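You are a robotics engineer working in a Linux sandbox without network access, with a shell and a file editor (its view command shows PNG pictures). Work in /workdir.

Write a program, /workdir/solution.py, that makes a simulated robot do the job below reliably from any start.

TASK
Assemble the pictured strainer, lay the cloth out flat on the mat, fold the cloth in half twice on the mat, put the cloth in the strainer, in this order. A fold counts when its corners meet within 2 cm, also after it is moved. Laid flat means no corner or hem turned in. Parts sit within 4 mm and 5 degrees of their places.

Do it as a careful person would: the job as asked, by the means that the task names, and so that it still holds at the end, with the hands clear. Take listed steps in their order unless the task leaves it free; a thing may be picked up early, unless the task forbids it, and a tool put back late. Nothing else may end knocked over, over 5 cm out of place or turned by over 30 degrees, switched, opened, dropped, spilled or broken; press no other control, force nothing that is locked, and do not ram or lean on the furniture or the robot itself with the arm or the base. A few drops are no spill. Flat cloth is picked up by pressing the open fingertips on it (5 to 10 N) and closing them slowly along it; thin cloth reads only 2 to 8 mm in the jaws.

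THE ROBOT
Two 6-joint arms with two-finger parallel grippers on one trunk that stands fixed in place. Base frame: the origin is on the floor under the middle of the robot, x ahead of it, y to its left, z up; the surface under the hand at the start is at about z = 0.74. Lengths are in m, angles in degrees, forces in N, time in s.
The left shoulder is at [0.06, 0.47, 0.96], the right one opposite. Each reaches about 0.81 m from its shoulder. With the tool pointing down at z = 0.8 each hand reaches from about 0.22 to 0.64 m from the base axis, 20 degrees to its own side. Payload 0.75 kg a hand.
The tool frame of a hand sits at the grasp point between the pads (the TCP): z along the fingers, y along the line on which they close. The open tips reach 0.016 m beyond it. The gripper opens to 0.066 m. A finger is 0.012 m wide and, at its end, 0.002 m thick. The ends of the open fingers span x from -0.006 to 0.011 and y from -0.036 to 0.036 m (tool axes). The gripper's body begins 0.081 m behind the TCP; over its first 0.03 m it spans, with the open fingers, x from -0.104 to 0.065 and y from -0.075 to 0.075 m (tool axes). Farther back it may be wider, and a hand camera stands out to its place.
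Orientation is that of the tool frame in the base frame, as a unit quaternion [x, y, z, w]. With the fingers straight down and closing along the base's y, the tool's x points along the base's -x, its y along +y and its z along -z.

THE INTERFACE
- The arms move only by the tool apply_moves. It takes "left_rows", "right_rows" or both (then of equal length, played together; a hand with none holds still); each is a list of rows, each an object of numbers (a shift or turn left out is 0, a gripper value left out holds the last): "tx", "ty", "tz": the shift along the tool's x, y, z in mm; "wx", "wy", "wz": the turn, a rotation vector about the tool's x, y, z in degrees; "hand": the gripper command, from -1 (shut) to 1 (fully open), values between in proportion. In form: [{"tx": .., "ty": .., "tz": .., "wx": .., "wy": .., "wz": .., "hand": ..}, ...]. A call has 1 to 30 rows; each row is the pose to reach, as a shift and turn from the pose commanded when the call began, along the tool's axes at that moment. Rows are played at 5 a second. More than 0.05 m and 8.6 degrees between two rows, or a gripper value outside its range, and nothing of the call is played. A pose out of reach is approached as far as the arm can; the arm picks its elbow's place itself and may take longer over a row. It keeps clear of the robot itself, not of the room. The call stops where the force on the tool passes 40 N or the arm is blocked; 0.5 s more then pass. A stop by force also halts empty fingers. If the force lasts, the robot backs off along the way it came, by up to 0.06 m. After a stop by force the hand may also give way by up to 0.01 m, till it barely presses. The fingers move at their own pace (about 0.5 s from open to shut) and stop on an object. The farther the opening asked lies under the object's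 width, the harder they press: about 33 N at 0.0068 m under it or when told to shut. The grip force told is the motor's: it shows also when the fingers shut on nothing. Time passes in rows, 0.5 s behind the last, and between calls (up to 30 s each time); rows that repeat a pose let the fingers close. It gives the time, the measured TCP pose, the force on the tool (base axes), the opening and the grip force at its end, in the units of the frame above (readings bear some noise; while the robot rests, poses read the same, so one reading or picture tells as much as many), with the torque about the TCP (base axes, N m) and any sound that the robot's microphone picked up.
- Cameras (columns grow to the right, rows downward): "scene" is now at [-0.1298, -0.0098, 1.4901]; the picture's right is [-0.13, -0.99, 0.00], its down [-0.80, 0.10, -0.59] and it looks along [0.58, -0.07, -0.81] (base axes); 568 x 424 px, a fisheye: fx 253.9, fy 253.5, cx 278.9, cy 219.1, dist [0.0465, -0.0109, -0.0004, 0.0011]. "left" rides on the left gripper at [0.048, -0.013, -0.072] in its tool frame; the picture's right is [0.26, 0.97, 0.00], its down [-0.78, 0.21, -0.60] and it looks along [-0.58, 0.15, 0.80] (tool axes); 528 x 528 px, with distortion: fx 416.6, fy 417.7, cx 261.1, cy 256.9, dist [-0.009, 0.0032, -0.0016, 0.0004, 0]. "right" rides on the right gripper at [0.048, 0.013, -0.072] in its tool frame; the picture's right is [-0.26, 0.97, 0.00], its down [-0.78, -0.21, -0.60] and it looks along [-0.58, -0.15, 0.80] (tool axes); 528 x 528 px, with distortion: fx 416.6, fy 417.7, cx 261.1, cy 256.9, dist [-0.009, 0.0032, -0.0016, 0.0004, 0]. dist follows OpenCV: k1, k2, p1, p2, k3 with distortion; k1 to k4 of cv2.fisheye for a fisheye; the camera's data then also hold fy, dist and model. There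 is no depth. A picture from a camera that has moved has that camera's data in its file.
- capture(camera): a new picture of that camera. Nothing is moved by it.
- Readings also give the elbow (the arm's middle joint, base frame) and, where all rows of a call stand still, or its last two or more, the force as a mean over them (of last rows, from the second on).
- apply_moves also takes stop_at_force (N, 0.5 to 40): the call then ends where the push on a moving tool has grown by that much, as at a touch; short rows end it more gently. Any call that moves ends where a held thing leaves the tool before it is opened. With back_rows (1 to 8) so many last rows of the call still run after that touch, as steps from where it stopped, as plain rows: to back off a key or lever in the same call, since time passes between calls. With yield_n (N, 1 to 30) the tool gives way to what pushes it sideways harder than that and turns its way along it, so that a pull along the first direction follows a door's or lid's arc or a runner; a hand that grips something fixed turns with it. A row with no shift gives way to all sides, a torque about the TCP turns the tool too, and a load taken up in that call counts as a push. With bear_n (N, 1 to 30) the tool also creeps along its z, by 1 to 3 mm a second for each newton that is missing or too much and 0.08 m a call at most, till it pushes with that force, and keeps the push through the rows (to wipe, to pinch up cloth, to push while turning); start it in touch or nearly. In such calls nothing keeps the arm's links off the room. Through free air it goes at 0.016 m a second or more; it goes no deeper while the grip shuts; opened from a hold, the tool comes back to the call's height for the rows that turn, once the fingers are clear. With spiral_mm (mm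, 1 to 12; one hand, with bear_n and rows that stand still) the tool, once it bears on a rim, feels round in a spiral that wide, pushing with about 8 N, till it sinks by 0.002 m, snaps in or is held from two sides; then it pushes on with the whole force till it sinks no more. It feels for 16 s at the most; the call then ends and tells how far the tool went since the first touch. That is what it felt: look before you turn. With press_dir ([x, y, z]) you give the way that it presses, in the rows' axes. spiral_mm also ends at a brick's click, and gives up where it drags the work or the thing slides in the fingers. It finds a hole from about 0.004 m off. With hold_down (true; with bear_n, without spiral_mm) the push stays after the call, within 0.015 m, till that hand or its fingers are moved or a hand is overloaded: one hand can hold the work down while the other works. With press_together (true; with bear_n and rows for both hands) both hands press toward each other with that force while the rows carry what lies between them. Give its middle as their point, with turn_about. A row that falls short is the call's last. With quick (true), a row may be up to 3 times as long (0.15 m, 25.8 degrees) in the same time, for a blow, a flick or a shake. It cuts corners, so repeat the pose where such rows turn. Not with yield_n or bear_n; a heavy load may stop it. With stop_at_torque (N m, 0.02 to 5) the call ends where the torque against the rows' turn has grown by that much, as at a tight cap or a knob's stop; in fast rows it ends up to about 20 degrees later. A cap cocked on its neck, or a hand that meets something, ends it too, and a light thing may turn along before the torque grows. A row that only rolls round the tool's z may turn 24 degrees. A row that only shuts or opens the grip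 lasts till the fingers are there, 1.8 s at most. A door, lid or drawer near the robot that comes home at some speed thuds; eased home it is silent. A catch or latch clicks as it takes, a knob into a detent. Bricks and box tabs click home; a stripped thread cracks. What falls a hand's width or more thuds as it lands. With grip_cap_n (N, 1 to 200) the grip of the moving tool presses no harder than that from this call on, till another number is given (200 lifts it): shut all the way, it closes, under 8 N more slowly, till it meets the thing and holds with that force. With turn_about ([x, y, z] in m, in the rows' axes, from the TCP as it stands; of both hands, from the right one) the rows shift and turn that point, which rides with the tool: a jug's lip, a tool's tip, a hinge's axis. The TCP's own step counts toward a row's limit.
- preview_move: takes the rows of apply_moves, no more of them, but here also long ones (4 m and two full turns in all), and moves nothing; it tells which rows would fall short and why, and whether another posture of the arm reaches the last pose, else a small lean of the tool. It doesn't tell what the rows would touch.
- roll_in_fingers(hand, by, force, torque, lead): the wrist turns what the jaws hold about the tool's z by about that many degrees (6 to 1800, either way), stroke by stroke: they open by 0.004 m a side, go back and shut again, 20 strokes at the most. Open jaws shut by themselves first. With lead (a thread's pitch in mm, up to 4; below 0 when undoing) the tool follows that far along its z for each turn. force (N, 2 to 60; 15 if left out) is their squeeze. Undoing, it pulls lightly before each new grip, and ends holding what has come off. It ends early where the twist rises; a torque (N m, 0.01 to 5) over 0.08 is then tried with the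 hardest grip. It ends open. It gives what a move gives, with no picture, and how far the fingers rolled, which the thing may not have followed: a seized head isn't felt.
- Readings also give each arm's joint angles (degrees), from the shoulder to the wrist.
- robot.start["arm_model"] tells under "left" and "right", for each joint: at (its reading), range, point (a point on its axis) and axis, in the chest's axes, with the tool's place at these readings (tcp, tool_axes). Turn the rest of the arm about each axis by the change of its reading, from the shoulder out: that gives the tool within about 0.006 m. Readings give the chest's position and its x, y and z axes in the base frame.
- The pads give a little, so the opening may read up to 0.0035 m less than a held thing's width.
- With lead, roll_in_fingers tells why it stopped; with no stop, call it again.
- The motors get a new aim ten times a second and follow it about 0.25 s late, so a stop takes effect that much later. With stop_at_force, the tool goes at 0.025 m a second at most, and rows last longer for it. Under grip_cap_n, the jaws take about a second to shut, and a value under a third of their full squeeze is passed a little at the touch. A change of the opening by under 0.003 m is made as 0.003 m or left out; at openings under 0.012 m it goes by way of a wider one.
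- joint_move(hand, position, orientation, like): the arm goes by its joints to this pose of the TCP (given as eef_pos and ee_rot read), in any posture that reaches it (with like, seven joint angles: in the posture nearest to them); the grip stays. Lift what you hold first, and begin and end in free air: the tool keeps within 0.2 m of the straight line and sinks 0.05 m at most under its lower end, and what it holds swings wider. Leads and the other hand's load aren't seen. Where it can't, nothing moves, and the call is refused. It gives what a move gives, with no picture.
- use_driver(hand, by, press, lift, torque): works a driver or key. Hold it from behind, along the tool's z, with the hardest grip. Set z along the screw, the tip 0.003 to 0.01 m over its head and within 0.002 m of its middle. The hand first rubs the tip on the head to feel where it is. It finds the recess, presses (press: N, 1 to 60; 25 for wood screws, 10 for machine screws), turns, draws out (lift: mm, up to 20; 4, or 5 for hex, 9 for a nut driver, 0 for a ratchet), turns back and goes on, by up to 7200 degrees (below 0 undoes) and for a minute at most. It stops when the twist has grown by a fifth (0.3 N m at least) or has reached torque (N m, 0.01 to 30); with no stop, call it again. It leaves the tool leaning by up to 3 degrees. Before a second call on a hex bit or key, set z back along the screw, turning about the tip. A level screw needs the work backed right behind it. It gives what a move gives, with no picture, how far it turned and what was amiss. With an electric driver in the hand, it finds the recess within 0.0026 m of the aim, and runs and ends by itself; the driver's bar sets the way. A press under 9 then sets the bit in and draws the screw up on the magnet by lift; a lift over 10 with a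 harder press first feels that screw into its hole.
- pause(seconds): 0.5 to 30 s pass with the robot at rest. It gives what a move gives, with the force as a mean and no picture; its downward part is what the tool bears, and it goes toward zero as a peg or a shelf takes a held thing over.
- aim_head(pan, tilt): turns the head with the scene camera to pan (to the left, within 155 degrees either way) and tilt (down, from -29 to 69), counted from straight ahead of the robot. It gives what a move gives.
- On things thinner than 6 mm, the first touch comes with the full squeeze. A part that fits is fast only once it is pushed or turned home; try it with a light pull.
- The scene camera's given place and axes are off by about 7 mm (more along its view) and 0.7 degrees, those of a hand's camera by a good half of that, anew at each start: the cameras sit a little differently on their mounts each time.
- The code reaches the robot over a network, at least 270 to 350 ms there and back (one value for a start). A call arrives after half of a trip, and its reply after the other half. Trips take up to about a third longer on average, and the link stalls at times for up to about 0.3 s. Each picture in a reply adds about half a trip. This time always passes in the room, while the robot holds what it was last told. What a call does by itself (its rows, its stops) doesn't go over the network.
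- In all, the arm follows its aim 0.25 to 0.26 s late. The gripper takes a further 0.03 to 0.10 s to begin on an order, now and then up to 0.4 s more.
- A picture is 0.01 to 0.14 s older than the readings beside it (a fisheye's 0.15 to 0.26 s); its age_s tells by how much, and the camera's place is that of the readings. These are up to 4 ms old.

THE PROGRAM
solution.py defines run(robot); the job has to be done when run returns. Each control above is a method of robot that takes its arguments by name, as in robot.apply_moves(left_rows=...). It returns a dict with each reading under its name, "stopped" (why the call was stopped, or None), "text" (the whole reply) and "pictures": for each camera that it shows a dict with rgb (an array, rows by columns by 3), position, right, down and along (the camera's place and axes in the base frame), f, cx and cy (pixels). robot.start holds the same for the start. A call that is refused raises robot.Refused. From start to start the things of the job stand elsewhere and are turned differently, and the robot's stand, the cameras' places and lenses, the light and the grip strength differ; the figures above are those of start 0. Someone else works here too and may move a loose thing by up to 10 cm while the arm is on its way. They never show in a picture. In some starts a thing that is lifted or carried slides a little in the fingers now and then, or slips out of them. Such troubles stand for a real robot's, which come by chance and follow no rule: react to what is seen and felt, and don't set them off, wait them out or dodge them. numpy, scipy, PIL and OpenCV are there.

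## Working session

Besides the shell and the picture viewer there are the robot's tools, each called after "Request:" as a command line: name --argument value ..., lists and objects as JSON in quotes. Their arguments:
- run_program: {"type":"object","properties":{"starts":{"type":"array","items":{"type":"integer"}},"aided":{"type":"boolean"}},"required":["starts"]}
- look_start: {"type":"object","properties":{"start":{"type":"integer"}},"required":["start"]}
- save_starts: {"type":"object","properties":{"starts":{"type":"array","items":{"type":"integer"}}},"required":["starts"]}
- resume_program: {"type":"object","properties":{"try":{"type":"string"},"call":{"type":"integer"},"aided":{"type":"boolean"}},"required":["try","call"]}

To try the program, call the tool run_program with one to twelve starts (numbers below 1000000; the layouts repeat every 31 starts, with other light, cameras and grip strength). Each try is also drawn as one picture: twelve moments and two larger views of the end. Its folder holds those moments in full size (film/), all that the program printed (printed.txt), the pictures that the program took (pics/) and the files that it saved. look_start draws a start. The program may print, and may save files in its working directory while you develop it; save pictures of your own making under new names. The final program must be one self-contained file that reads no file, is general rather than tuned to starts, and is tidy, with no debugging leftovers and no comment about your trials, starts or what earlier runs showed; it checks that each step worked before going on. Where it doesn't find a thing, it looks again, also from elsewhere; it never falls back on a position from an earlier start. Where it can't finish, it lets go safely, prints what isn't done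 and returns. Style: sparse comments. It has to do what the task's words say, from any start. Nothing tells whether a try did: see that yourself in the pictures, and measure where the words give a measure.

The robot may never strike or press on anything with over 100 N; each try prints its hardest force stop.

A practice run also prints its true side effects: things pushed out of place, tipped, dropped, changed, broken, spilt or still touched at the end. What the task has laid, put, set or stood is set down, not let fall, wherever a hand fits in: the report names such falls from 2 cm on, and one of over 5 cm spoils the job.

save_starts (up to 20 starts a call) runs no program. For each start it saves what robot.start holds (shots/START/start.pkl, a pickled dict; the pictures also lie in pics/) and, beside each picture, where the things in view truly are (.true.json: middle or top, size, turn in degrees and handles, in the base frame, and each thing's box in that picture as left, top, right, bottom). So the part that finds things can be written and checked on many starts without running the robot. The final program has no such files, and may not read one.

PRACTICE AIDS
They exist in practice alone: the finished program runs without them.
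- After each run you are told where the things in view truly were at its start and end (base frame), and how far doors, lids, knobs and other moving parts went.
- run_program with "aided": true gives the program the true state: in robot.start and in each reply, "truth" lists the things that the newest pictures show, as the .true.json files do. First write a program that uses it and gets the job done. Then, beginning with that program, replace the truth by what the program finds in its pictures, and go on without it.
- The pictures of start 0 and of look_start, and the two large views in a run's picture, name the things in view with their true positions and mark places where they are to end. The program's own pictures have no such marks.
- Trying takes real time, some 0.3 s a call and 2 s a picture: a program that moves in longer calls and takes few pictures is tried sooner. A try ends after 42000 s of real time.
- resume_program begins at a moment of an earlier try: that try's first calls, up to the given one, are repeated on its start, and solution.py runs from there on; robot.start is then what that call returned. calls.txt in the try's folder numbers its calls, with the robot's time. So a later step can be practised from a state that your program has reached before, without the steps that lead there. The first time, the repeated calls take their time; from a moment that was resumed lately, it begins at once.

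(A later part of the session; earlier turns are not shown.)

Request:
run_program --starts '[0,1,2,3,4,5,6,7,8,9,10,11]' --aided true

```text
start 0: the program ran to its end; ended at 432 s after 270 calls; force stops 0; side effects: none; picture: runs/017_start0/film.png
truly, at the start (base frame, m): bearer rail middle [0.568, -0.399, 0.757], turned -91.0 degrees; bearer rail middle [0.756, -0.447, 0.757], turned -93.0 degrees; bearer rail middle [0.659, -0.173, 0.757], turned -86.0 degrees; strainer middle [0.387, 0.274, 0.758], turned -86.0 degrees; cloth middle [0.605, 0.208, 0.757], its own corners [[0.647, 0.301, 0.741], [0.632, 0.202, 0.741], [0.604, 0.084, 0.748], [0.618, 0.283, 0.747]], 27% lying open; mat top [0.453, -0.05, 0.744], turned 90.0 degrees; strain sieve top [0.387, 0.274, 0.751], turned -86.0 degrees; stoneware dish middle [0.398, -0.375, 0.765], turned -90.0 degrees
truly, at the end (base frame, m): bearer rail middle [0.321, -0.368, 0.799], turned -91.0 degrees; bearer rail middle [0.756, -0.447, 0.757], turned -93.0 degrees; bearer rail middle [0.659, -0.173, 0.757], turned -86.0 degrees; strainer middle [0.387, 0.274, 0.758], turned -86.0 degrees; cloth middle [0.605, 0.208, 0.757], its own corners [[0.647, 0.301, 0.741], [0.632, 0.202, 0.741], [0.604, 0.084, 0.748], [0.618, 0.283, 0.747]], 27% lying open; strain sieve top [0.387, 0.274, 0.751], turned -86.0 degrees; stoneware dish middle [0.397, -0.375, 0.765], turned -90.0 degrees
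FAILED a rail could not be set into its notches

start 1: the program ran to its end; ended at 526 s after 326 calls; force stops 1, the hardest at 40 N; side effects: none; picture: runs/017_start1/film.png
truly, at the start (base frame, m): bearer rail middle [0.558, -0.252, 0.757], turned -96.0 degrees; bearer rail middle [0.716, -0.315, 0.757], turned -87.0 degrees; bearer rail middle [0.633, -0.25, 0.757], turned -81.0 degrees; strainer middle [0.381, 0.395, 0.758], turned -84.0 degrees; cloth middle [0.584, 0.402, 0.755], its own corners [[0.677, 0.468, 0.742], [0.644, 0.372, 0.741], [0.53, 0.336, 0.741], [0.572, 0.469, 0.774]], 31% lying open; mat top [0.453, 0.1, 0.744], turned 90.0 degrees; strain sieve top [0.381, 0.395, 0.751], turned -84.0 degrees
truly, at the end (base frame, m): bearer rail middle [0.319, -0.22, 0.799], turned -93.0 degrees; bearer rail middle [0.716, -0.315, 0.757], turned -87.0 degrees; bearer rail middle [0.633, -0.25, 0.757], turned -81.0 degrees; strainer middle [0.381, 0.395, 0.758], turned -84.0 degrees; cloth middle [0.584, 0.402, 0.755], its own corners [[0.677, 0.468, 0.742], [0.644, 0.372, 0.741], [0.53, 0.336, 0.741], [0.572, 0.469, 0.774]], 31% lying open; mat top [0.453, 0.1, 0.744], turned 90.0 degrees; stoneware dish middle [0.387, -0.223, 0.765], turned -90.0 degrees
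FAILED a rail could not be set into its notches

start 2: the program ran to its end; ended at 478 s after 303 calls; force stops 0; side effects: none; picture: runs/017_start2/film.png
truly, at the start (base frame, m): bearer rail middle [0.565, -0.299, 0.757], turned -91.0 degrees; bearer rail middle [0.603, -0.27, 0.757], turned -90.0 degrees; bearer rail middle [0.685, -0.237, 0.757], turned -92.0 degrees; strainer middle [0.386, 0.444, 0.758], turned -179.0 degrees; cloth middle [0.571, 0.336, 0.757], its own corners [[0.643, 0.421, 0.741], [0.642, 0.331, 0.744], [0.532, 0.228, 0.742], [0.58, 0.382, 0.762]], 27% lying open; mat top [0.453, 0.05, 0.744], turned 90.0 degrees; strain sieve top [0.386, 0.444, 0.751], turned -179.0 degrees; stoneware dish middle [0.398, -0.275, 0.765], turned -90.0 degrees; leaflet middle [0.794, 0.161, 0.873], turned -94.0 degrees
truly, at the end (base frame, m): bearer rail middle [0.326, -0.269, 0.795], turned -90.0 degrees; bearer rail middle [0.603, -0.27, 0.757], turned -90.0 degrees; bearer rail middle [0.685, -0.237, 0.757], turned -92.0 degrees; strainer middle [0.386, 0.444, 0.758], turned -179.0 degrees; cloth middle [0.571, 0.336, 0.757], its own corners [[0.643, 0.421, 0.741], [0.642, 0.331, 0.744], [0.532, 0.228, 0.742], [0.58, 0.382, 0.762]], 27% lying open; mat top [0.453, 0.05, 0.744], turned 90.0 degrees; strain sieve top [0.386, 0.444, 0.751], turned -179.0 degrees; stoneware dish middle [0.4, -0.275, 0.765], turned -90.0 degrees
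FAILED a rail could not be set into its notches

start 3: the program ran to its end; ended at 502 s after 312 calls; force stops 0; side effects: none; picture: runs/017_start3/film.png
truly, at the start (base frame, m): bearer rail middle [0.552, -0.363, 0.757], turned -89.0 degrees; bearer rail middle [0.601, -0.381, 0.757], turned -90.0 degrees; bearer rail middle [0.692, -0.368, 0.757], turned -91.0 degrees; strainer middle [0.378, 0.307, 0.758], turned 7.0 degrees; cloth middle [0.599, 0.244, 0.757], its own corners [[0.668, 0.329, 0.741], [0.64, 0.242, 0.741], [0.576, 0.154, 0.741], [0.602, 0.232, 0.781]], 29% lying open; mat top [0.453, -0.05, 0.744], turned 90.0 degrees; strain sieve top [0.378, 0.307, 0.751], turned 7.0 degrees
truly, at the end (base frame, m): bearer rail middle [0.321, -0.368, 0.795], turned -90.0 degrees; bearer rail middle [0.601, -0.381, 0.757], turned -90.0 degrees; bearer rail middle [0.692, -0.368, 0.757], turned -91.0 degrees; strainer middle [0.378, 0.307, 0.758], turned 7.0 degrees; cloth middle [0.599, 0.244, 0.757], its own corners [[0.668, 0.329, 0.741], [0.64, 0.242, 0.741], [0.576, 0.154, 0.741], [0.602, 0.232, 0.781]], 29% lying open; strain sieve top [0.378, 0.307, 0.751], turned 7.0 degrees; stoneware dish middle [0.397, -0.375, 0.765], turned -90.0 degrees
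FAILED a rail could not be set into its notches

start 4: the program ran to its end; ended at 455 s after 291 calls; force stops 0; side effects: none; picture: runs/017_start4/film.png
truly, at the start (base frame, m): bearer rail middle [0.549, -0.298, 0.757], turned -89.0 degrees; bearer rail middle [0.6, -0.284, 0.757], turned -87.0 degrees; bearer rail middle [0.706, -0.346, 0.757], turned -76.0 degrees; strainer middle [0.381, 0.453, 0.758], turned 7.0 degrees; cloth middle [0.604, 0.359, 0.758], its own corners [[0.682, 0.435, 0.741], [0.678, 0.334, 0.741], [0.567, 0.3, 0.741], [0.618, 0.408, 0.765]], 28% lying open; mat top [0.453, 0.05, 0.744], turned 90.0 degrees; strain sieve top [0.381, 0.453, 0.751], turned 7.0 degrees; stoneware dish middle [0.398, -0.275, 0.765], turned -90.0 degrees; leaflet middle [0.728, 0.028, 0.873], turned -90.0 degrees
truly, at the end (base frame, m): bearer rail middle [0.321, -0.271, 0.795], turned -90.0 degrees; bearer rail middle [0.6, -0.284, 0.757], turned -87.0 degrees; bearer rail middle [0.706, -0.346, 0.757], turned -76.0 degrees; strainer middle [0.381, 0.453, 0.758], turned 7.0 degrees; mat top [0.453, 0.05, 0.744], turned 90.0 degrees; strain sieve top [0.381, 0.453, 0.751], turned 7.0 degrees; stoneware dish middle [0.397, -0.275, 0.765], turned -90.0 degrees
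FAILED a rail could not be set into its notches

start 5: the program ran to its end; ended at 482 s after 298 calls; force stops 0; side effects: none; picture: runs/017_start5/film.png
truly, at the start (base frame, m): bearer rail middle [0.554, -0.361, 0.757], turned -89.0 degrees; bearer rail middle [0.635, -0.387, 0.757], turned -93.0 degrees; bearer rail middle [0.71, -0.41, 0.757], turned 96.0 degrees; strainer middle [0.372, 0.295, 0.758], turned -94.0 degrees; cloth middle [0.617, 0.239, 0.763], its own corners [[0.661, 0.328, 0.741], [0.643, 0.229, 0.741], [0.601, 0.123, 0.746], [0.646, 0.312, 0.765]], 22% lying open; mat top [0.453, -0.05, 0.744], turned 90.0 degrees; strain sieve top [0.372, 0.295, 0.751], turned -94.0 degrees; stoneware dish middle [0.398, -0.375, 0.765], turned -90.0 degrees
truly, at the end (base frame, m): bearer rail middle [0.324, -0.369, 0.795], turned -90.0 degrees; bearer rail middle [0.635, -0.387, 0.757], turned -93.0 degrees; bearer rail middle [0.71, -0.41, 0.757], turned 96.0 degrees; strainer middle [0.372, 0.295, 0.758], turned -94.0 degrees; cloth middle [0.617, 0.239, 0.763], its own corners [[0.661, 0.328, 0.741], [0.643, 0.229, 0.741], [0.601, 0.123, 0.746], [0.646, 0.312, 0.765]], 22% lying open; strain sieve top [0.372, 0.295, 0.751], turned -94.0 degrees; stoneware dish middle [0.399, -0.375, 0.765], turned -90.0 degrees
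FAILED a rail could not be set into its notches

start 6: the program ran to its end; ended at 428 s after 265 calls; force stops 0; side effects: none; picture: runs/017_start6/film.png
truly, at the start (base frame, m): bearer rail middle [0.553, -0.373, 0.757], turned -87.0 degrees; bearer rail middle [0.603, -0.385, 0.757], turned -89.0 degrees; bearer rail middle [0.682, -0.332, 0.757], turned -92.0 degrees; strainer middle [0.375, 0.323, 0.758], turned 84.0 degrees; cloth middle [0.613, 0.262, 0.758], its own corners [[0.685, 0.328, 0.741], [0.648, 0.24, 0.741], [0.573, 0.196, 0.749], [0.603, 0.341, 0.757]], 23% lying open; mat top [0.453, -0.05, 0.744], turned 90.0 degrees; strain sieve top [0.375, 0.323, 0.751], turned 84.0 degrees; stoneware dish middle [0.398, -0.375, 0.765], turned -90.0 degrees
truly, at the end (base frame, m): bearer rail middle [0.323, -0.368, 0.795], turned -90.0 degrees; bearer rail middle [0.603, -0.385, 0.757], turned -89.0 degrees; bearer rail middle [0.682, -0.332, 0.757], turned -92.0 degrees; strainer middle [0.375, 0.323, 0.758], turned 84.0 degrees; cloth middle [0.613, 0.262, 0.758], its own corners [[0.685, 0.328, 0.741], [0.648, 0.24, 0.741], [0.573, 0.196, 0.749], [0.603, 0.341, 0.757]], 23% lying open; strain sieve top [0.375, 0.323, 0.751], turned 84.0 degrees; stoneware dish middle [0.397, -0.375, 0.765], turned -90.0 degrees
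FAILED a rail could not be set into its notches

start 7: the program ran to its end; ended at 419 s after 263 calls; force stops 0; side effects: none; picture: runs/017_start7/film.png
truly, at the start (base frame, m): bearer rail middle [0.557, -0.435, 0.757], turned -92.0 degrees; bearer rail middle [0.603, -0.37, 0.757], turned -90.0 degrees; bearer rail middle [0.653, -0.29, 0.757], turned -98.0 degrees; strainer middle [0.385, 0.282, 0.758], turned -84.0 degrees; cloth middle [0.596, 0.262, 0.756], its own corners [[0.646, 0.353, 0.741], [0.627, 0.245, 0.741], [0.562, 0.154, 0.741], [0.618, 0.323, 0.742]], 25% lying open; mat top [0.453, -0.05, 0.744], turned 90.0 degrees; strain sieve top [0.385, 0.282, 0.751], turned -84.0 degrees; stoneware dish middle [0.398, -0.375, 0.765], turned -90.0 degrees
truly, at the end (base frame, m): bearer rail middle [0.317, -0.368, 0.795], turned -90.0 degrees; bearer rail middle [0.603, -0.37, 0.757], turned -90.0 degrees; bearer rail middle [0.653, -0.29, 0.757], turned -98.0 degrees; strainer middle [0.385, 0.282, 0.758], turned -84.0 degrees; cloth middle [0.596, 0.262, 0.756], its own corners [[0.646, 0.353, 0.741], [0.627, 0.245, 0.741], [0.562, 0.154, 0.741], [0.618, 0.323, 0.742]], 25% lying open; mat top [0.453, -0.05, 0.744], turned 90.0 degrees; strain sieve top [0.385, 0.282, 0.751], turned -84.0 degrees; stoneware dish middle [0.392, -0.375, 0.765], turned -90.0 degrees
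FAILED a rail could not be set into its notches

start 8: the program ran to its end; ended at 384 s after 242 calls; force stops 0; side effects: none; picture: runs/017_start8/film.png
truly, at the start (base frame, m): bearer rail middle [0.551, -0.399, 0.757], turned -88.0 degrees; bearer rail middle [0.601, -0.373, 0.757], turned -92.0 degrees; bearer rail middle [0.677, -0.373, 0.757], turned -80.0 degrees; strainer middle [0.381, 0.253, 0.758], turned -94.0 degrees; cloth middle [0.566, 0.271, 0.756], its own corners [[0.646, 0.341, 0.741], [0.645, 0.252, 0.747], [0.518, 0.185, 0.741], [0.494, 0.319, 0.783]], 31% lying open; mat top [0.453, -0.05, 0.744], turned 90.0 degrees; strain sieve top [0.381, 0.253, 0.751], turned -94.0 degrees; stoneware dish middle [0.398, -0.375, 0.765], turned -90.0 degrees
truly, at the end (base frame, m): bearer rail middle [0.316, -0.37, 0.795], turned -90.0 degrees; bearer rail middle [0.601, -0.373, 0.757], turned -92.0 degrees; bearer rail middle [0.677, -0.373, 0.757], turned -80.0 degrees; strainer middle [0.381, 0.253, 0.758], turned -94.0 degrees; cloth middle [0.566, 0.271, 0.756], its own corners [[0.646, 0.341, 0.741], [0.645, 0.252, 0.747], [0.518, 0.185, 0.741], [0.494, 0.319, 0.783]], 31% lying open; strain sieve top [0.381, 0.253, 0.751], turned -94.0 degrees; stoneware dish middle [0.391, -0.375, 0.765], turned -90.0 degrees
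FAILED a rail could not be set into its notches

start 9: the program ran to its end; ended at 481 s after 295 calls; force stops 0; side effects: none; picture: runs/017_start9/film.png
truly, at the start (base frame, m): bearer rail middle [0.545, -0.376, 0.757], turned -92.0 degrees; bearer rail middle [0.601, -0.354, 0.757], turned -83.0 degrees; bearer rail middle [0.679, -0.311, 0.757], turned 91.0 degrees; strainer middle [0.392, 0.32, 0.758], turned -93.0 degrees; cloth middle [0.601, 0.298, 0.757], its own corners [[0.647, 0.389, 0.741], [0.63, 0.29, 0.741], [0.591, 0.186, 0.766], [0.613, 0.357, 0.742]], 27% lying open; mat top [0.453, 0.0, 0.744], turned 90.0 degrees; strain sieve top [0.392, 0.32, 0.751], turned -93.0 degrees
truly, at the end (base frame, m): bearer rail middle [0.32, -0.319, 0.795], turned -90.0 degrees; bearer rail middle [0.601, -0.354, 0.757], turned -83.0 degrees; bearer rail middle [0.679, -0.311, 0.757], turned 91.0 degrees; strainer middle [0.392, 0.32, 0.758], turned -93.0 degrees; cloth middle [0.601, 0.298, 0.757], its own corners [[0.647, 0.389, 0.741], [0.63, 0.29, 0.741], [0.591, 0.186, 0.766], [0.613, 0.357, 0.742]], 27% lying open; mat top [0.453, 0.0, 0.744], turned 90.0 degrees; stoneware dish middle [0.395, -0.325, 0.765], turned -90.0 degrees
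FAILED a rail could not be set into its notches

start 10: the program ran to its end; ended at 517 s after 323 calls; force stops 0; side effects: none; picture: runs/017_start10/film.png
truly, at the start (base frame, m): bearer rail middle [0.553, -0.378, 0.757], turned -89.0 degrees; bearer rail middle [0.626, -0.403, 0.757], turned -81.0 degrees; bearer rail middle [0.718, -0.412, 0.757], turned 87.0 degrees; strainer middle [0.389, 0.314, 0.758], turned 0.0 degrees; cloth middle [0.626, 0.264, 0.758], its own corners [[0.682, 0.347, 0.741], [0.649, 0.247, 0.741], [0.588, 0.17, 0.761], [0.64, 0.342, 0.743]], 25% lying open; mat top [0.453, -0.05, 0.744], turned 90.0 degrees; strain sieve top [0.389, 0.314, 0.751], turned 0.0 degrees
truly, at the end (base frame, m): bearer rail middle [0.32, -0.37, 0.795], turned -90.0 degrees; bearer rail middle [0.626, -0.403, 0.757], turned -81.0 degrees; bearer rail middle [0.718, -0.412, 0.757], turned 87.0 degrees; strainer middle [0.389, 0.314, 0.758], turned 0.0 degrees; cloth middle [0.626, 0.264, 0.758], its own corners [[0.682, 0.347, 0.741], [0.649, 0.247, 0.741], [0.588, 0.17, 0.761], [0.64, 0.342, 0.743]], 25% lying open; strain sieve top [0.389, 0.314, 0.751], turned 0.0 degrees; stoneware dish middle [0.395, -0.375, 0.765], turned -90.0 degrees
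FAILED a rail could not be set into its notches

start 11: the program ran to its end; ended at 593 s after 374 calls; force stops 0; side effects: none; picture: runs/017_start11/film.png
truly, at the start (base frame, m): bearer rail middle [0.549, -0.353, 0.757], turned 88.0 degrees; bearer rail middle [0.602, -0.261, 0.757], turned -95.0 degrees; bearer rail middle [0.673, -0.314, 0.757], turned -93.0 degrees; strainer middle [0.38, 0.384, 0.758], turned -85.0 degrees; cloth middle [0.59, 0.355, 0.762], its own corners [[0.643, 0.438, 0.741], [0.619, 0.343, 0.741], [0.57, 0.251, 0.743], [0.612, 0.408, 0.742]], 23% lying open; mat top [0.453, 0.05, 0.744], turned 90.0 degrees; strain sieve top [0.38, 0.384, 0.751], turned -85.0 degrees; stoneware dish middle [0.398, -0.275, 0.765], turned -90.0 degrees
truly, at the end (base frame, m): bearer rail middle [0.323, -0.268, 0.795], turned 90.0 degrees; bearer rail middle [0.602, -0.261, 0.757], turned -95.0 degrees; bearer rail middle [0.673, -0.314, 0.757], turned -93.0 degrees; strainer middle [0.38, 0.384, 0.758], turned -85.0 degrees; mat top [0.453, 0.05, 0.744], turned 90.0 degrees; strain sieve top [0.38, 0.384, 0.751], turned -85.0 degrees; stoneware dish middle [0.398, -0.275, 0.765], turned -90.0 degrees
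FAILED a rail could not be set into its notches
```

```bash
cd /workdir && grep -vE "calib|errors" runs/017_start6/dbg.txt | sed -E 's/ +/ /g' | cut -c1-140 | head -48; echo; grep -vE "calib|errors" runs/009_start6/dbg.txt | sed -E 's/ +/ /g' | cut -c1-140 | sed -n 6,16p; diff src_v009/50_assembly.py src/50_assembly.py | head -80; diff src_v009/30_fit.py src/30_fit.py;  diff src_v009/40_parts.py src/40_parts.py
```

```text
 0.302 0.187 -0.3582 0.3314 -0.9316 0.5481 0.3959 -0.0056 -0.3108 -0.3613 -0.8462 0.0646 -0.1754 0.1415 -0.3856 0.3293 0.4107 -0.1694 -0.215
[44 89s p19] dish 0.86833894 1.0 [ 0.4092 -0.3691 0.74 ] 0.577 [{'name': 'stoneware dish', 'centre': [0.398, -0.375, 0.765], 'size': [0.24, 
[48 99s p21] rail 0.99937654 0.972 [ 0.6151 -0.3766 0.74 ] 1.4672
[48 99s p21] rail 0.99715596 0.9199 [ 0.6933 -0.3224 0.74 ] -1.4342
[48 99s p21] rail 0.96230173 0.9038 [ 0.5636 -0.3653 0.74 ] 3.2631
[48 99s p21] true rails [([0.553, -0.373, 0.757], -87.0), ([0.603, -0.385, 0.757], -89.0), ([0.682, -0.332, 0.757], -92.0)]
[51 110s p22] rail again 1.0 [-0.3 -0.7 -0. 0. 0. -0.1]
[51 110s p22] grasp [ 0.5643 -0.3659 0.7634] [-0.139 -0.0078 -0.9903] 0.0301
[56 117s p22] at grasp [ 0.4 0.8 -0.2 -0. 0.1 0.1] 0.03 0.0301
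[57 118s p22] gripped 0.0151 24.8 [0.5 0.9 0.1 0. 0.1 0.1]
[61 125s p23] side dish 1 0.9286 [-0.2 1.3 0. 0. -0. 0.2]
[61 125s p23] held 0.75 [ 1.2 -4.2 -1.7 -1. -0.2 -0.5]
[66 132s p23] eased 0 [ 0. 1.1 12.4 0.1 0.1 0.2]
[67 134s p23] eased 0 [ 0.7 0.5 8.6 -0.1 0. 0.2]
[68 136s p23] eased 0 [ 0.8 0.4 4.9 -0.1 0.1 -0. ]
[69 138s p23] eased 0 [ 0.7 -0.1 1.9 0. 0.2 -0.1]
[70 140s p23] eased 0 [ 1. 0.5 1. 0.1 -0.1 -0.2]
[75 146s p24] side dish 1 0.9833 [-0.1 0.1 0. 0. -0. 0.1]
[75 146s p24] inspect 0.8276 [ 1.7 1.2 0. -2.2 -1.8 -0.1] 0.006
[78 150s p25] rail again 1.0 [-2.5 3. 3.7 -0.1 2.5 -0.2]
[78 150s p25] grasp [ 0.3345 -0.3635 0.8013] [-0.0082 -0.0001 -1. ] 0.028
[80 153s p25] at grasp [-0.2 -1.2 0. 0. 0.2 -0.2] 0.0281 0.028
[81 155s p25] gripped 0.0151 24.8 [-0.3 -1.2 -0.2 -0. 0.2 -0.1]
[85 159s p26] side dish 1 0.9455 [ 0.1 -0.3 0. 0. -0. -0.1]
[85 159s p26] held 0.8261 [ 1.3 -5.8 -2.4 -1. -0.3 -0.3]
[89 166s p26] eased 0 [ 0. 0.9 12.4 0.2 0.1 0. ]
[90 168s p26] eased 0 [0. 0.7 9.6 0.1 0.1 0.2]
[91 170s p26] eased 0 [-0.3 0.6 5.5 0. 0.2 0.2]
[92 172s p26] eased 0 [-0. 0.7 2.6 0.2 0.1 0.3]
[93 174s p26] eased 0 [ 0.7 0.3 0.9 0.1 -0.1 -0.2]
[98 179s p27] side dish 1 0.9833 [ 0.1 0.3 0. 0. -0. 0.1]
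[98 179s p27] inspect 0.8333 [ 1.3 1.3 -0.3 -2.2 -1.6 -0.3] 0.0064
[101 183s p28] rail again 1.0 [-2.8 3.8 4.3 -0.1 2.6 -0.2]
[101 183s p28] grasp [ 0.3341 -0.3626 0.8014] [-0.0103 -0.0001 -0.9999] 0.028
[104 188s p28] at grasp [ 0.2 -0.3 0.6 -0. -0.1 0. ] 0.0281 0.028
[105 189s p28] gripped 0.0151 25.5 [-0.2 -0.5 -0.5 -0.1 0.1 -0. ]
[109 194s p29] side dish 1 0.9286 [-0.3 0.1 0. 0. -0. -0.1]
[109 194s p29] held 0.8182 [ 0.9 -5.6 -2.1 -1.3 -0.3 -0.4]
[112 199s p29] eased 0 [-0. 0.4 11.3 0.1 0.1 -0.1]
[113 201s p29] eased 0 [ 0.4 -0.2 7.9 0.1 0.1 -0.1]
[114 203s p29] eased 0 [ 1.1 0.5 5.8 0.1 -0. -0.1]
[115 205s p29] eased 0 [ 1.3 0.5 5.8 0.2 -0.3 -0.3]
[116 208s p29] eased 1 [ 1.5 0.6 5.7 0.3 -0.4 -0.2]
[117 210s p29] eased 2 [ 1.8 0.5 5.8 0.2 -0.4 -0.5]
[118 212s p29] eased 3 [ 1.8 0.6 5.7 0.2 -0.5 -0.4]
[122 215s p30] side dish 1 0.9455 [ 0.4 -0. 0. 0. -0. 0.1]
[122 215s p30] held 0.8182 [ 1.8 -1.1 -1.8 -1.3 -0.2 -0.7]
[125 220s p30] eased 0 [ 1.4 0.1 12. -0. -0.1 -0.1]

[48 98s p21] true rails [([0.553, -0.373, 0.757], -87.0), ([0.603, -0.385, 0.757], -89.0), ([0.682, -0.332, 0.757], -92.0)]
[51 108s p22] rail again 1.0 [ 0.4 -0.9 -0. 0. -0. -0.1]
[51 108s p22] grasp [ 0.5651 -0.3662 0.7634] [-0.139 -0.0076 -0.9903] 0.0301
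[55 114s p22] at grasp [-0.8 -0.1 -0.4 -0.1 0.2 0.1] 0.03 0.0301
[56 115s p22] gripped 0.0151 24.8 [-0.8 0.4 -0.7 -0. 0.2 0.1]
[62 124s p24] side dish 2 0.7661 [-0.2 1.1 0. 0. -0. 0.1]
[62 124s p24] held 0.8545 [ 0.5 -0.1 0.4 -0.2 -0.4 -0.1]
[67 131s p24] eased 0 [-0.6 0.2 11.8 0.1 0.2 0. ]
[68 134s p24] eased 0 [-1.2 -0.2 7.8 0.1 0.3 0.1]
[69 136s p24] eased 0 [-0.2 -0.7 4.5 -0.1 0. -0.2]
[70 138s p24] eased 0 [ 0.4 0.2 3.4 0.1 -0.2 0. ]
15c15
< def plan_grasp(arm, middle, looks, thickness, depth, rolls, obstacles):
---
> def plan_grasp(arm, middle, looks, thickness, depth, rolls, obstacles, tilt=0):
20c20
<         R = turn(toward(look) * np.radians(roll)) @ tool_down(look, pitch)
---
>         R = turn(toward(look) * np.radians(tilt + roll)) @ tool_down(look, pitch)
61c61
<         """The left hand's pictures from two sides of the dish, whose pose they renew."""
---
>         """The left hand's pictures from two sides of the dish. They renew its pose while no sieve hides its rim."""
66c66
<         if agree > 0.25:
---
>         if agree > 0.25 and len(self.filled) < 3:
131c131
<             wiggle = [(0, 0, 0), (1.8, 0, 0), (0, 1, 0.7), (-1.8, 0, 0), (0, -1, -0.7), (0, 0, 0)]
---
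>             wiggle = [(0, 0, 0), (1.8, 0, 0), (0, 1.4, 0.7), (-1.8, 0, 0), (0, -1.4, -0.7), (0, 0, 0)]
137c137
<             if max(before, height) < 0.002 or (before < 0.003 and height < 0.001):
---
>             if max(before, height) < 0.0017 or (before < 0.003 and height < 0.001):
141c141
<                 return height < 0.003
---
>                 return height < 0.0018
170c170,171
<             return plan_grasp(arm, apply(rail, [0, 0, 0.016]), [look], 0.016, 0.0085, range(-44, 45, 4), obstacles)
---
>             tilt = np.degrees(np.arctan2(np.cross(UP, rail[:3, 2]) @ toward(look), rail[2, 2]))
>             return plan_grasp(arm, apply(rail, [0, 0, 0.016]), [look], 0.016, 0.0085, range(-44, 45, 4), obstacles, 0.6 * tilt)
182c183,187
<         if rig.rise(arm, TABLE + 0.072 - seen[2, 3]):
---
>         if arm.width > 0.0165 and grasp[2, 2] > -0.9:
>             # Caught by its edges at a slant: stand it where the hand can take it from above.
>             nearer = shifted(grasp, [min(0, max(self.dish[0, 3] + 0.27 - seen[0, 3], -0.08)), 0, 0])
>             rig.move(arm, shifted(grasp, UP * 0.008), shifted(nearer, UP * 0.008), nearer, step=0.01)
>         elif rig.rise(arm, TABLE + 0.072 - seen[2, 3]):
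33c33
< RAIL_SEATS = [pose([x, 0, 0.034]) for x in (-0.075, 0, 0.075)]
---
> RAIL_SEATS = [pose([x + 0.0012, 0.0006, 0.034]) for x in (-0.075, 0, 0.075)]
```

```bash
cd /workdir && ls && wc -l src/*.py exp/*.py && cat src/20_arm.py
```

```text
an1.py
an10.py
an11.py
an12.py
an2.py
an3.py
an4.py
an5.py
an6.py
an7.py
an8.py
an9.py
ba.py
build.py
calls.py
cv1.py
draw
dry.py
dry2.py
dry3.py
exp
fit1.py
fit2.py
geo.py
kin.py
mont.py
pics
pv.py
replay.py
runs
shots
show_truth.py
snap.py
solution.py
src
src_v008
src_v009
start0
state
sv.py
t1.py
t2.py
t3.py
t4.py
t5.py
t6.py
t7.py
t8.py
t9.py
v
x_base.py
   219 src/10_core.py
   314 src/20_arm.py
   275 src/30_fit.py
   110 src/40_parts.py
   318 src/50_assembly.py
   140 src/60_cloth_vision.py
   272 src/70_cloth.py
   279 src/75_steps.py
   179 src/85_dbg.py
    78 exp/common.py
    27 exp/e1.py
    10 exp/e2.py
   189 exp/e3.py
    55 exp/e4.py
     8 exp/r1.py
     8 exp/r2.py
    32 exp/r3.py
  2513 total

# ---------------------------------------------------------------- arms

JOINTS = [0, 1, 3, 4, 5, 6]
FULL_OPEN = 0.066
TIP = 0.016
TRUNK_FRONT = 0.18
# The soft joints: spring rates, sag per N m of gravity torque and half the friction band.
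STIFFNESS = np.array([43.0, 265.0, 227.0, 10.4, 37.0, 10.4])
SAG = np.radians([0.0, 0.19, 0.22, 1.6, 0.6, 0.0])
BAND = np.radians([0.22, 0.58, 0.35, 0.08, 0.05, 0.2])
# Spread of the unknown errors: the arm's base pose, the joints' zeros and the camera's mount.
ERROR_SPREAD = np.r_[[0.005] * 3, [0.01] * 3, [0.015] * 3, [0.05] * 3, [0.003] * 3, [0.005] * 3]


class Arm:
    """Kinematics, calibration and command state of one arm. Joint angles are as the motors read them."""

    def __init__(self, name, start):
        model = start['arm_model'][name]
        chest = np.array(start['chest position'])
        self.name = name
        self.side = 1 if name == 'left' else -1
        self.home = np.radians(model['at'])[JOINTS]
        self.limits = np.radians(model['range'])[JOINTS]
        self.points = np.array(model['point'])[JOINTS] + chest
        self.axes = unit(np.array(model['axis'])[JOINTS])
        self.tcp = pose(np.array(model['tcp']) + chest, orthonormal(np.array(model['tool_axes']).T))
        self.shoulder = self.points[1]
        camera = View(start['pictures'][name], 1)
        self.given_mount, self.lens = inverse(self.tcp) @ camera.given, (camera.f, camera.c)
        self.set_errors(np.zeros(18))
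        self.q = self.goal = self.home.copy()
        self.aim = None
        self.lost = True
        self.way = np.zeros(6)
        self.bias = np.zeros(6)
        self.width = start[name + '_width']
        self.balance = np.ones(3)
        self.fingers = None

    def set_errors(self, errors):
        self.base = nudged(pose(self.shoulder), errors[:6]) @ pose(-self.shoulder)
        self.zeros = errors[6:12]
        self.mount = nudged(self.given_mount, errors[12:])

    def chain(self, q):
        R, t = np.eye(3), np.zeros(3)
        points, axes = np.empty((6, 3)), np.empty((6, 3))
        for i in range(6):
            points[i], axes[i] = R @ self.points[i] + t, R @ self.axes[i]
            Q = turn(axes[i] * (q[i] - self.home[i]))
            R, t = Q @ R, Q @ (t - points[i]) + points[i]
        return pose(t, R) @ self.tcp, points, axes

    def jacobian(self, q):
        T, points, axes = self.chain(q)
        return T, np.r_[np.cross(axes, T[:3, 3] - points).T, axes.T]

    def solve(self, target, q):
        """Joint angles that put the nominal chain at the target, or None."""
        for _ in range(30):
            T, J = self.jacobian(q)
            error = difference(target, T)
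            if np.abs(error).max() < 2e-5:
                return q
            step = np.linalg.solve(J.T @ J + 1e-6 * np.eye(6), J.T @ error)
            q = q + step * min(1, 0.6 / np.abs(step).max())
        return None

    def tool(self, q=None):
        """Where the tool truly is."""
        return self.base @ self.chain((self.q if q is None else q) + self.zeros)[0]

    def reach(self, T, near=None, margin=3.0):
        """Joint angles for a true tool pose, with the elbow up and clear of limits and singularities, or None."""
        target = inverse(self.base) @ T
        wrist = apply(target, [0, 0, -norm(self.points[4] - self.tcp[:3, 3])])
        if wrist[0] < TRUNK_FRONT and abs(wrist[1]) < 0.25:
            return None
        wrist = wrist - self.shoulder
        if norm(wrist) > norm(self.points[2] - self.shoulder) + norm(self.points[4] - self.points[2]):
            return None
        if near is None:
            q = np.radians([heading(wrist) * self.axes[0, 2], 20, 95, 0, 50, 0])
            seed, _, axes = self.chain(q)
            q[5] = difference(target, seed)[3:] @ axes[5]
        else:
            q = near + self.zeros
        q = self.solve(target, q)
        if q is None:
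            return None
        q = wrap(q, 2 * np.pi) - self.zeros
        low = np.maximum(self.limits[:, 0], np.radians([-180, -180, 22, -110, 8, -180]))
        high = np.minimum(self.limits[:, 1], np.radians([180, 180, 165, 110, 180, 180]))
        return q if np.all((q > low + np.radians(margin)) & (q < high - np.radians(margin))) else None

    def command(self, q, force):
        """The joint command that brings the arm to q against gravity and friction, and pushes with force."""
        T, points, axes = self.chain(q)
        masses = [((points[1] + points[2]) / 2, 0.8, 1), ((points[2] + points[4]) / 2, 0.7, 2),
                  (points[4] + 0.09 * T[:3, 2], 0.6, 5)]
        gravity = sum((np.cross(p - points, -9.8 * m * UP) * axes).sum(1) * (np.arange(6) <= last)
                      for p, m, last in masses)
        torque = np.cross(axes, T[:3, 3] - points) @ force
        return q - SAG * gravity + BAND * self.way + self.bias + torque / STIFFNESS

    def read(self, reply):
        q = np.radians(reply[self.name + '_joint angles'])[JOINTS]
        T, J = self.jacobian(q)
        error = np.array(reply[self.name + '_eef_pos']) - T[:3, 3]
        self.q = q + J[:3].T @ np.linalg.solve(J[:3] @ J[:3].T + 0.01 * np.eye(3), error)
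        self.width = reply[self.name + '_width']
        self.grip_force = reply[self.name + '_grasp_force']

    def bearing(self, p):
        return heading(np.asarray(p)[:2] - self.shoulder[:2])

    def drawn_in(self, T, distance):
        return shifted(T, -toward(self.bearing(T[:3, 3])) * distance)

    def leaned_out(self, R, p, degrees):
        return turn(np.cross(toward(self.bearing(p)), UP) * np.radians(degrees)) @ R

    def viewpoint(self, target, R, distance, pixel_row=-0.2):
        """The tool pose from which the hand camera sees the target, a little off the fingers' side of the picture."""
        ray = R @ self.mount[:3, :3] @ unit([0, pixel_row, 1])
        return pose(target - ray * distance - R @ self.mount[:3, 3], R)


class Rig:
    """The robot: both arms, in true poses, and the cameras."""

    def __init__(self, robot):
        self.robot = robot
        self.left, self.right = self.arms = Arm('left', robot.start), Arm('right', robot.start)
        self.scene_error = np.zeros(6)
        self.scene_balance = np.ones(3)
        self.stopped = None

    def other(self, arm):
        return self.right if arm is self.left else self.left

    def take(self, reply):
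        for arm in self.arms:
            arm.read(reply)
        self.stopped = reply['stopped'] or next((line for line in reply['text'].splitlines() if 'out of reach' in line), None)

    def look(self, arm=None):
        """A picture of the arm's hand camera, or of the scene camera."""
        name = arm.name if arm else 'scene'
        picture = self.robot.capture(camera=name)['pictures'][name]
        if arm is None:
            view = View(picture, self.scene_balance)
            view.T = nudged(view.given, self.scene_error)
        else:
            view = View(picture, arm.balance, arm.fingers)
            q = arm.solve(view.given @ inverse(arm.given_mount), arm.q)
            view.q = arm.q = arm.q if q is None else q
            view.T = arm.tool() @ arm.mount
        view.arm = arm
        dbg_view(view)  # DBG
        return view

    def rise(self, arm, height, width=None):
        """Straight up, drawing in toward the shoulder if the arm would not reach."""
        T = arm.tool(arm.goal)
        for inward in np.arange(0, 0.2, 0.01):
            goal = arm.drawn_in(shifted(T, UP * height), inward)
            if arm.reach(goal, arm.goal) is not None:
                return self.move(arm, goal, step=0.025, width=width)

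    def look_at(self, arm, target, yaw, lean, distance, pixel_row=-0.1):
        """A picture of the target from the reachable pose nearest to the wanted one."""
        for extra in (0, 4, 8, 12, 16, 20, 24, 28, 32, 36, 40, 45, 50, -8, -16, -24):
            R = arm.leaned_out(tool_down(yaw, lean), target, extra)
            T = arm.viewpoint(target, R, distance + 0.002 * max(extra, 0), pixel_row)
            if T[2, 3] > 0.87 and arm.reach(T, margin=4) is not None:
                self.travel({arm: T}, FULL_OPEN)
                return [self.look(arm)]
        return []

    def rest(self, seconds):
        self.take(self.robot.pause(seconds=seconds))

    def sync(self, arm, q):
        """Go to q by a joint move, after which the commanded pose is known."""
        arm.way, arm.bias = np.sign(q - arm.q), np.zeros(6)
        aim = arm.command(q, np.zeros(3))
        T = arm.chain(aim)[0]
        self.take(self.robot.joint_move(hand=arm.name, position=T[:3, 3].tolist(),
                                        orientation=Rotation.from_matrix(T[:3, :3]).as_quat().tolist(),
                                        like=np.insert(np.degrees(aim), 2, 0.0).tolist()))
        arm.goal, arm.aim, arm.lost = q, aim, False

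    def play(self, paths, widths=None, forces=None, **options):
        """Follow joint paths of equal length. Widths and forces may be given per arm, as one value or one per row."""
        count = len(next(iter(paths.values())))
        aims, grips = {}, {}
        for arm, path in paths.items():
            push = np.broadcast_to((forces or {}).get(arm, np.zeros(3)), (count, 3))
            aims[arm] = [arm.aim]
            for before, q, force in zip([arm.goal] + list(path), path, push):
                arm.way = np.where(np.abs(q - before) > np.radians(0.03), np.sign(q - before), arm.way)
                aims[arm].append(arm.command(q, force))
            if (widths or {}).get(arm) is not None:
                grips[arm] = np.broadcast_to(widths[arm], count)
            arm.goal = path[-1]
        rows = []
        for i in range(count):
            steps = [difference(arm.chain(a[i + 1])[0], arm.chain(a[i])[0]) for arm, a in aims.items()]
            parts = int(max(max(norm(s[:3]) / 0.048, np.degrees(norm(s[3:])) / 8.3) for s in steps)) + 1
            rows += [(i, {arm: a[i] + (a[i + 1] - a[i]) * k / parts for arm, a in aims.items()})
                     for k in range(1, parts + 1)]
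        for first in range(0, len(rows), 30):
            batch = rows[first:first + 30]
            call = {arm.name + '_rows': [self.row(arm, row[arm], grips[arm][i] if arm in grips else None)
                                         for i, row in batch] for arm in paths}
            self.take(self.robot.apply_moves(**call, **options))
            for arm in paths:
                arm.aim = batch[-1][1][arm]
            dbg_play(self, paths, forces, first + 30 >= len(rows))  # DBG
            if self.stopped:
                for arm in paths:
                    arm.goal, arm.lost, arm.bias = arm.q, True, np.zeros(6)
                    arm.aim = arm.command(arm.q, np.zeros(3))
                return False
        return True

    @staticmethod
    def row(arm, aim, width):
        step = inverse(arm.chain(arm.aim)[0]) @ arm.chain(aim)[0]
        values = np.r_[step[:3, 3] * 1000, np.degrees(rotvec(step[:3, :3]))]
        row = dict(zip(('tx', 'ty', 'tz', 'wx', 'wy', 'wz'), values.tolist()))
        if width is not None:
            row['hand'] = float(np.clip(2 * width / FULL_OPEN - 1, -1, 1))
        return row

    @staticmethod
    def lines(routes, step, begin=None):
        """Joint paths along straight lines through each arm's poses, all arms passing them together."""
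        paths = {arm: [begin[arm] if begin else arm.goal] for arm in routes}
        for leg in zip(*routes.values()):
            starts = [arm.tool(paths[arm][-1]) for arm in routes]
            moves = [difference(T, S) for T, S in zip(leg, starts)]
            count = int(max(max(norm(m[:3]) / step, np.degrees(norm(m[3:])) / 7) for m in moves)) + 1
            for arm, S, m in zip(routes, starts, moves):
                for k in range(1, count + 1):
                    T = nudged(S, m * k / count)
                    ways = (arm.reach(arm.drawn_in(T, inward), paths[arm][-1], margin=0) for inward in np.arange(0, 0.08, 0.003))
                    q = next((q for q in ways if q is not None), None)
                    if q is None or np.abs(q - paths[arm][-1]).max() > 1:
                        raise Failed(f'the {arm.name} arm does not reach its way')
                    paths[arm].append(q)
        return {arm: path[1:] for arm, path in paths.items()}

    def follow(self, routes, step=0.035, **options):
        for arm, route in routes.items():
            arm.bias = arm.bias * np.exp(-norm(route[-1][:3, 3] - arm.tool(arm.goal)[:3, 3]) / 0.1)
        return self.play(self.lines(routes, step), **options)

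    def move(self, arm, *poses, step=0.035, width=None, force=np.zeros(3), **options):
        return self.follow({arm: poses}, step, widths={arm: width}, forces={arm: force}, **options)

    def travel(self, goals, widths=None):
        """Free moves by the joints, for hands that are above the things on the table."""
        paths = {}
        for arm, T in goals.items():
            q = arm.reach(T, margin=0)
            if q is None:
                raise Failed(f'the {arm.name} arm does not reach its goal')
            if arm.aim is None:
                self.sync(arm, q)
            elif arm.lost:
                self.sync(arm, arm.q)
            paths[arm], arm.bias = q, np.zeros(6)
        count = 1
        for arm, q in paths.items():
            marks = [arm.tool(arm.goal + (q - arm.goal) * t) for t in np.linspace(0, 1, 9)]
            moves = np.array([difference(b, a) for a, b in zip(marks, marks[1:])])
            count = max(count, int(8 * max(norm(moves[:, :3]).max() / 0.044, np.degrees(norm(moves[:, 3:]).max()) / 7.8)) + 1)
        return self.play({arm: np.linspace(arm.goal, q, count + 1)[1:] for arm, q in paths.items()},
                         widths if isinstance(widths, dict) else dict.fromkeys(paths, widths))

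    def settle(self, arms, tolerance=0.001, turn_tolerance=0.5, tries=4):
        """Correct what sag and friction have left between the arms and their goals."""
        for _ in range(tries):
            off = [arm for arm in arms if not self.arrived(arm, tolerance, turn_tolerance)]
            if not off:
                return True
            for arm in off:
                error = arm.goal - arm.q
                error[np.abs(error) < np.radians([0.05, 0.05, 0.05, 0.12, 0.08, 0.25])] = 0
                arm.way = np.where(error * arm.way > 0, arm.way, np.where(error == 0, arm.way, np.sign(error) * 0.9))
                arm.bias = arm.bias + 0.7 * np.clip(error, -0.04, 0.04)
            self.play({arm: [arm.goal] for arm in off})
        return all(self.arrived(arm, tolerance, turn_tolerance) for arm in arms)

    @staticmethod
    def arrived(arm, tolerance, turn_tolerance):
        error = difference(arm.tool(arm.goal), arm.tool())
        return norm(error[:3]) < tolerance and np.degrees(norm(error[3:])) < turn_tolerance

    def grip(self, arms, width, force=np.zeros(3), **options):
        return self.play({arm: [arm.goal] for arm in arms}, {arm: width for arm in arms},
                         {arm: force for arm in arms}, **options)

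    @staticmethod
    def parked(arm):
        return pose([0.34, 0.56 * arm.side, 0.98], tool_down(0))

    def park(self, *arms):
        self.travel({arm: self.parked(arm) for arm in arms or self.arms}, FULL_OPEN)
```

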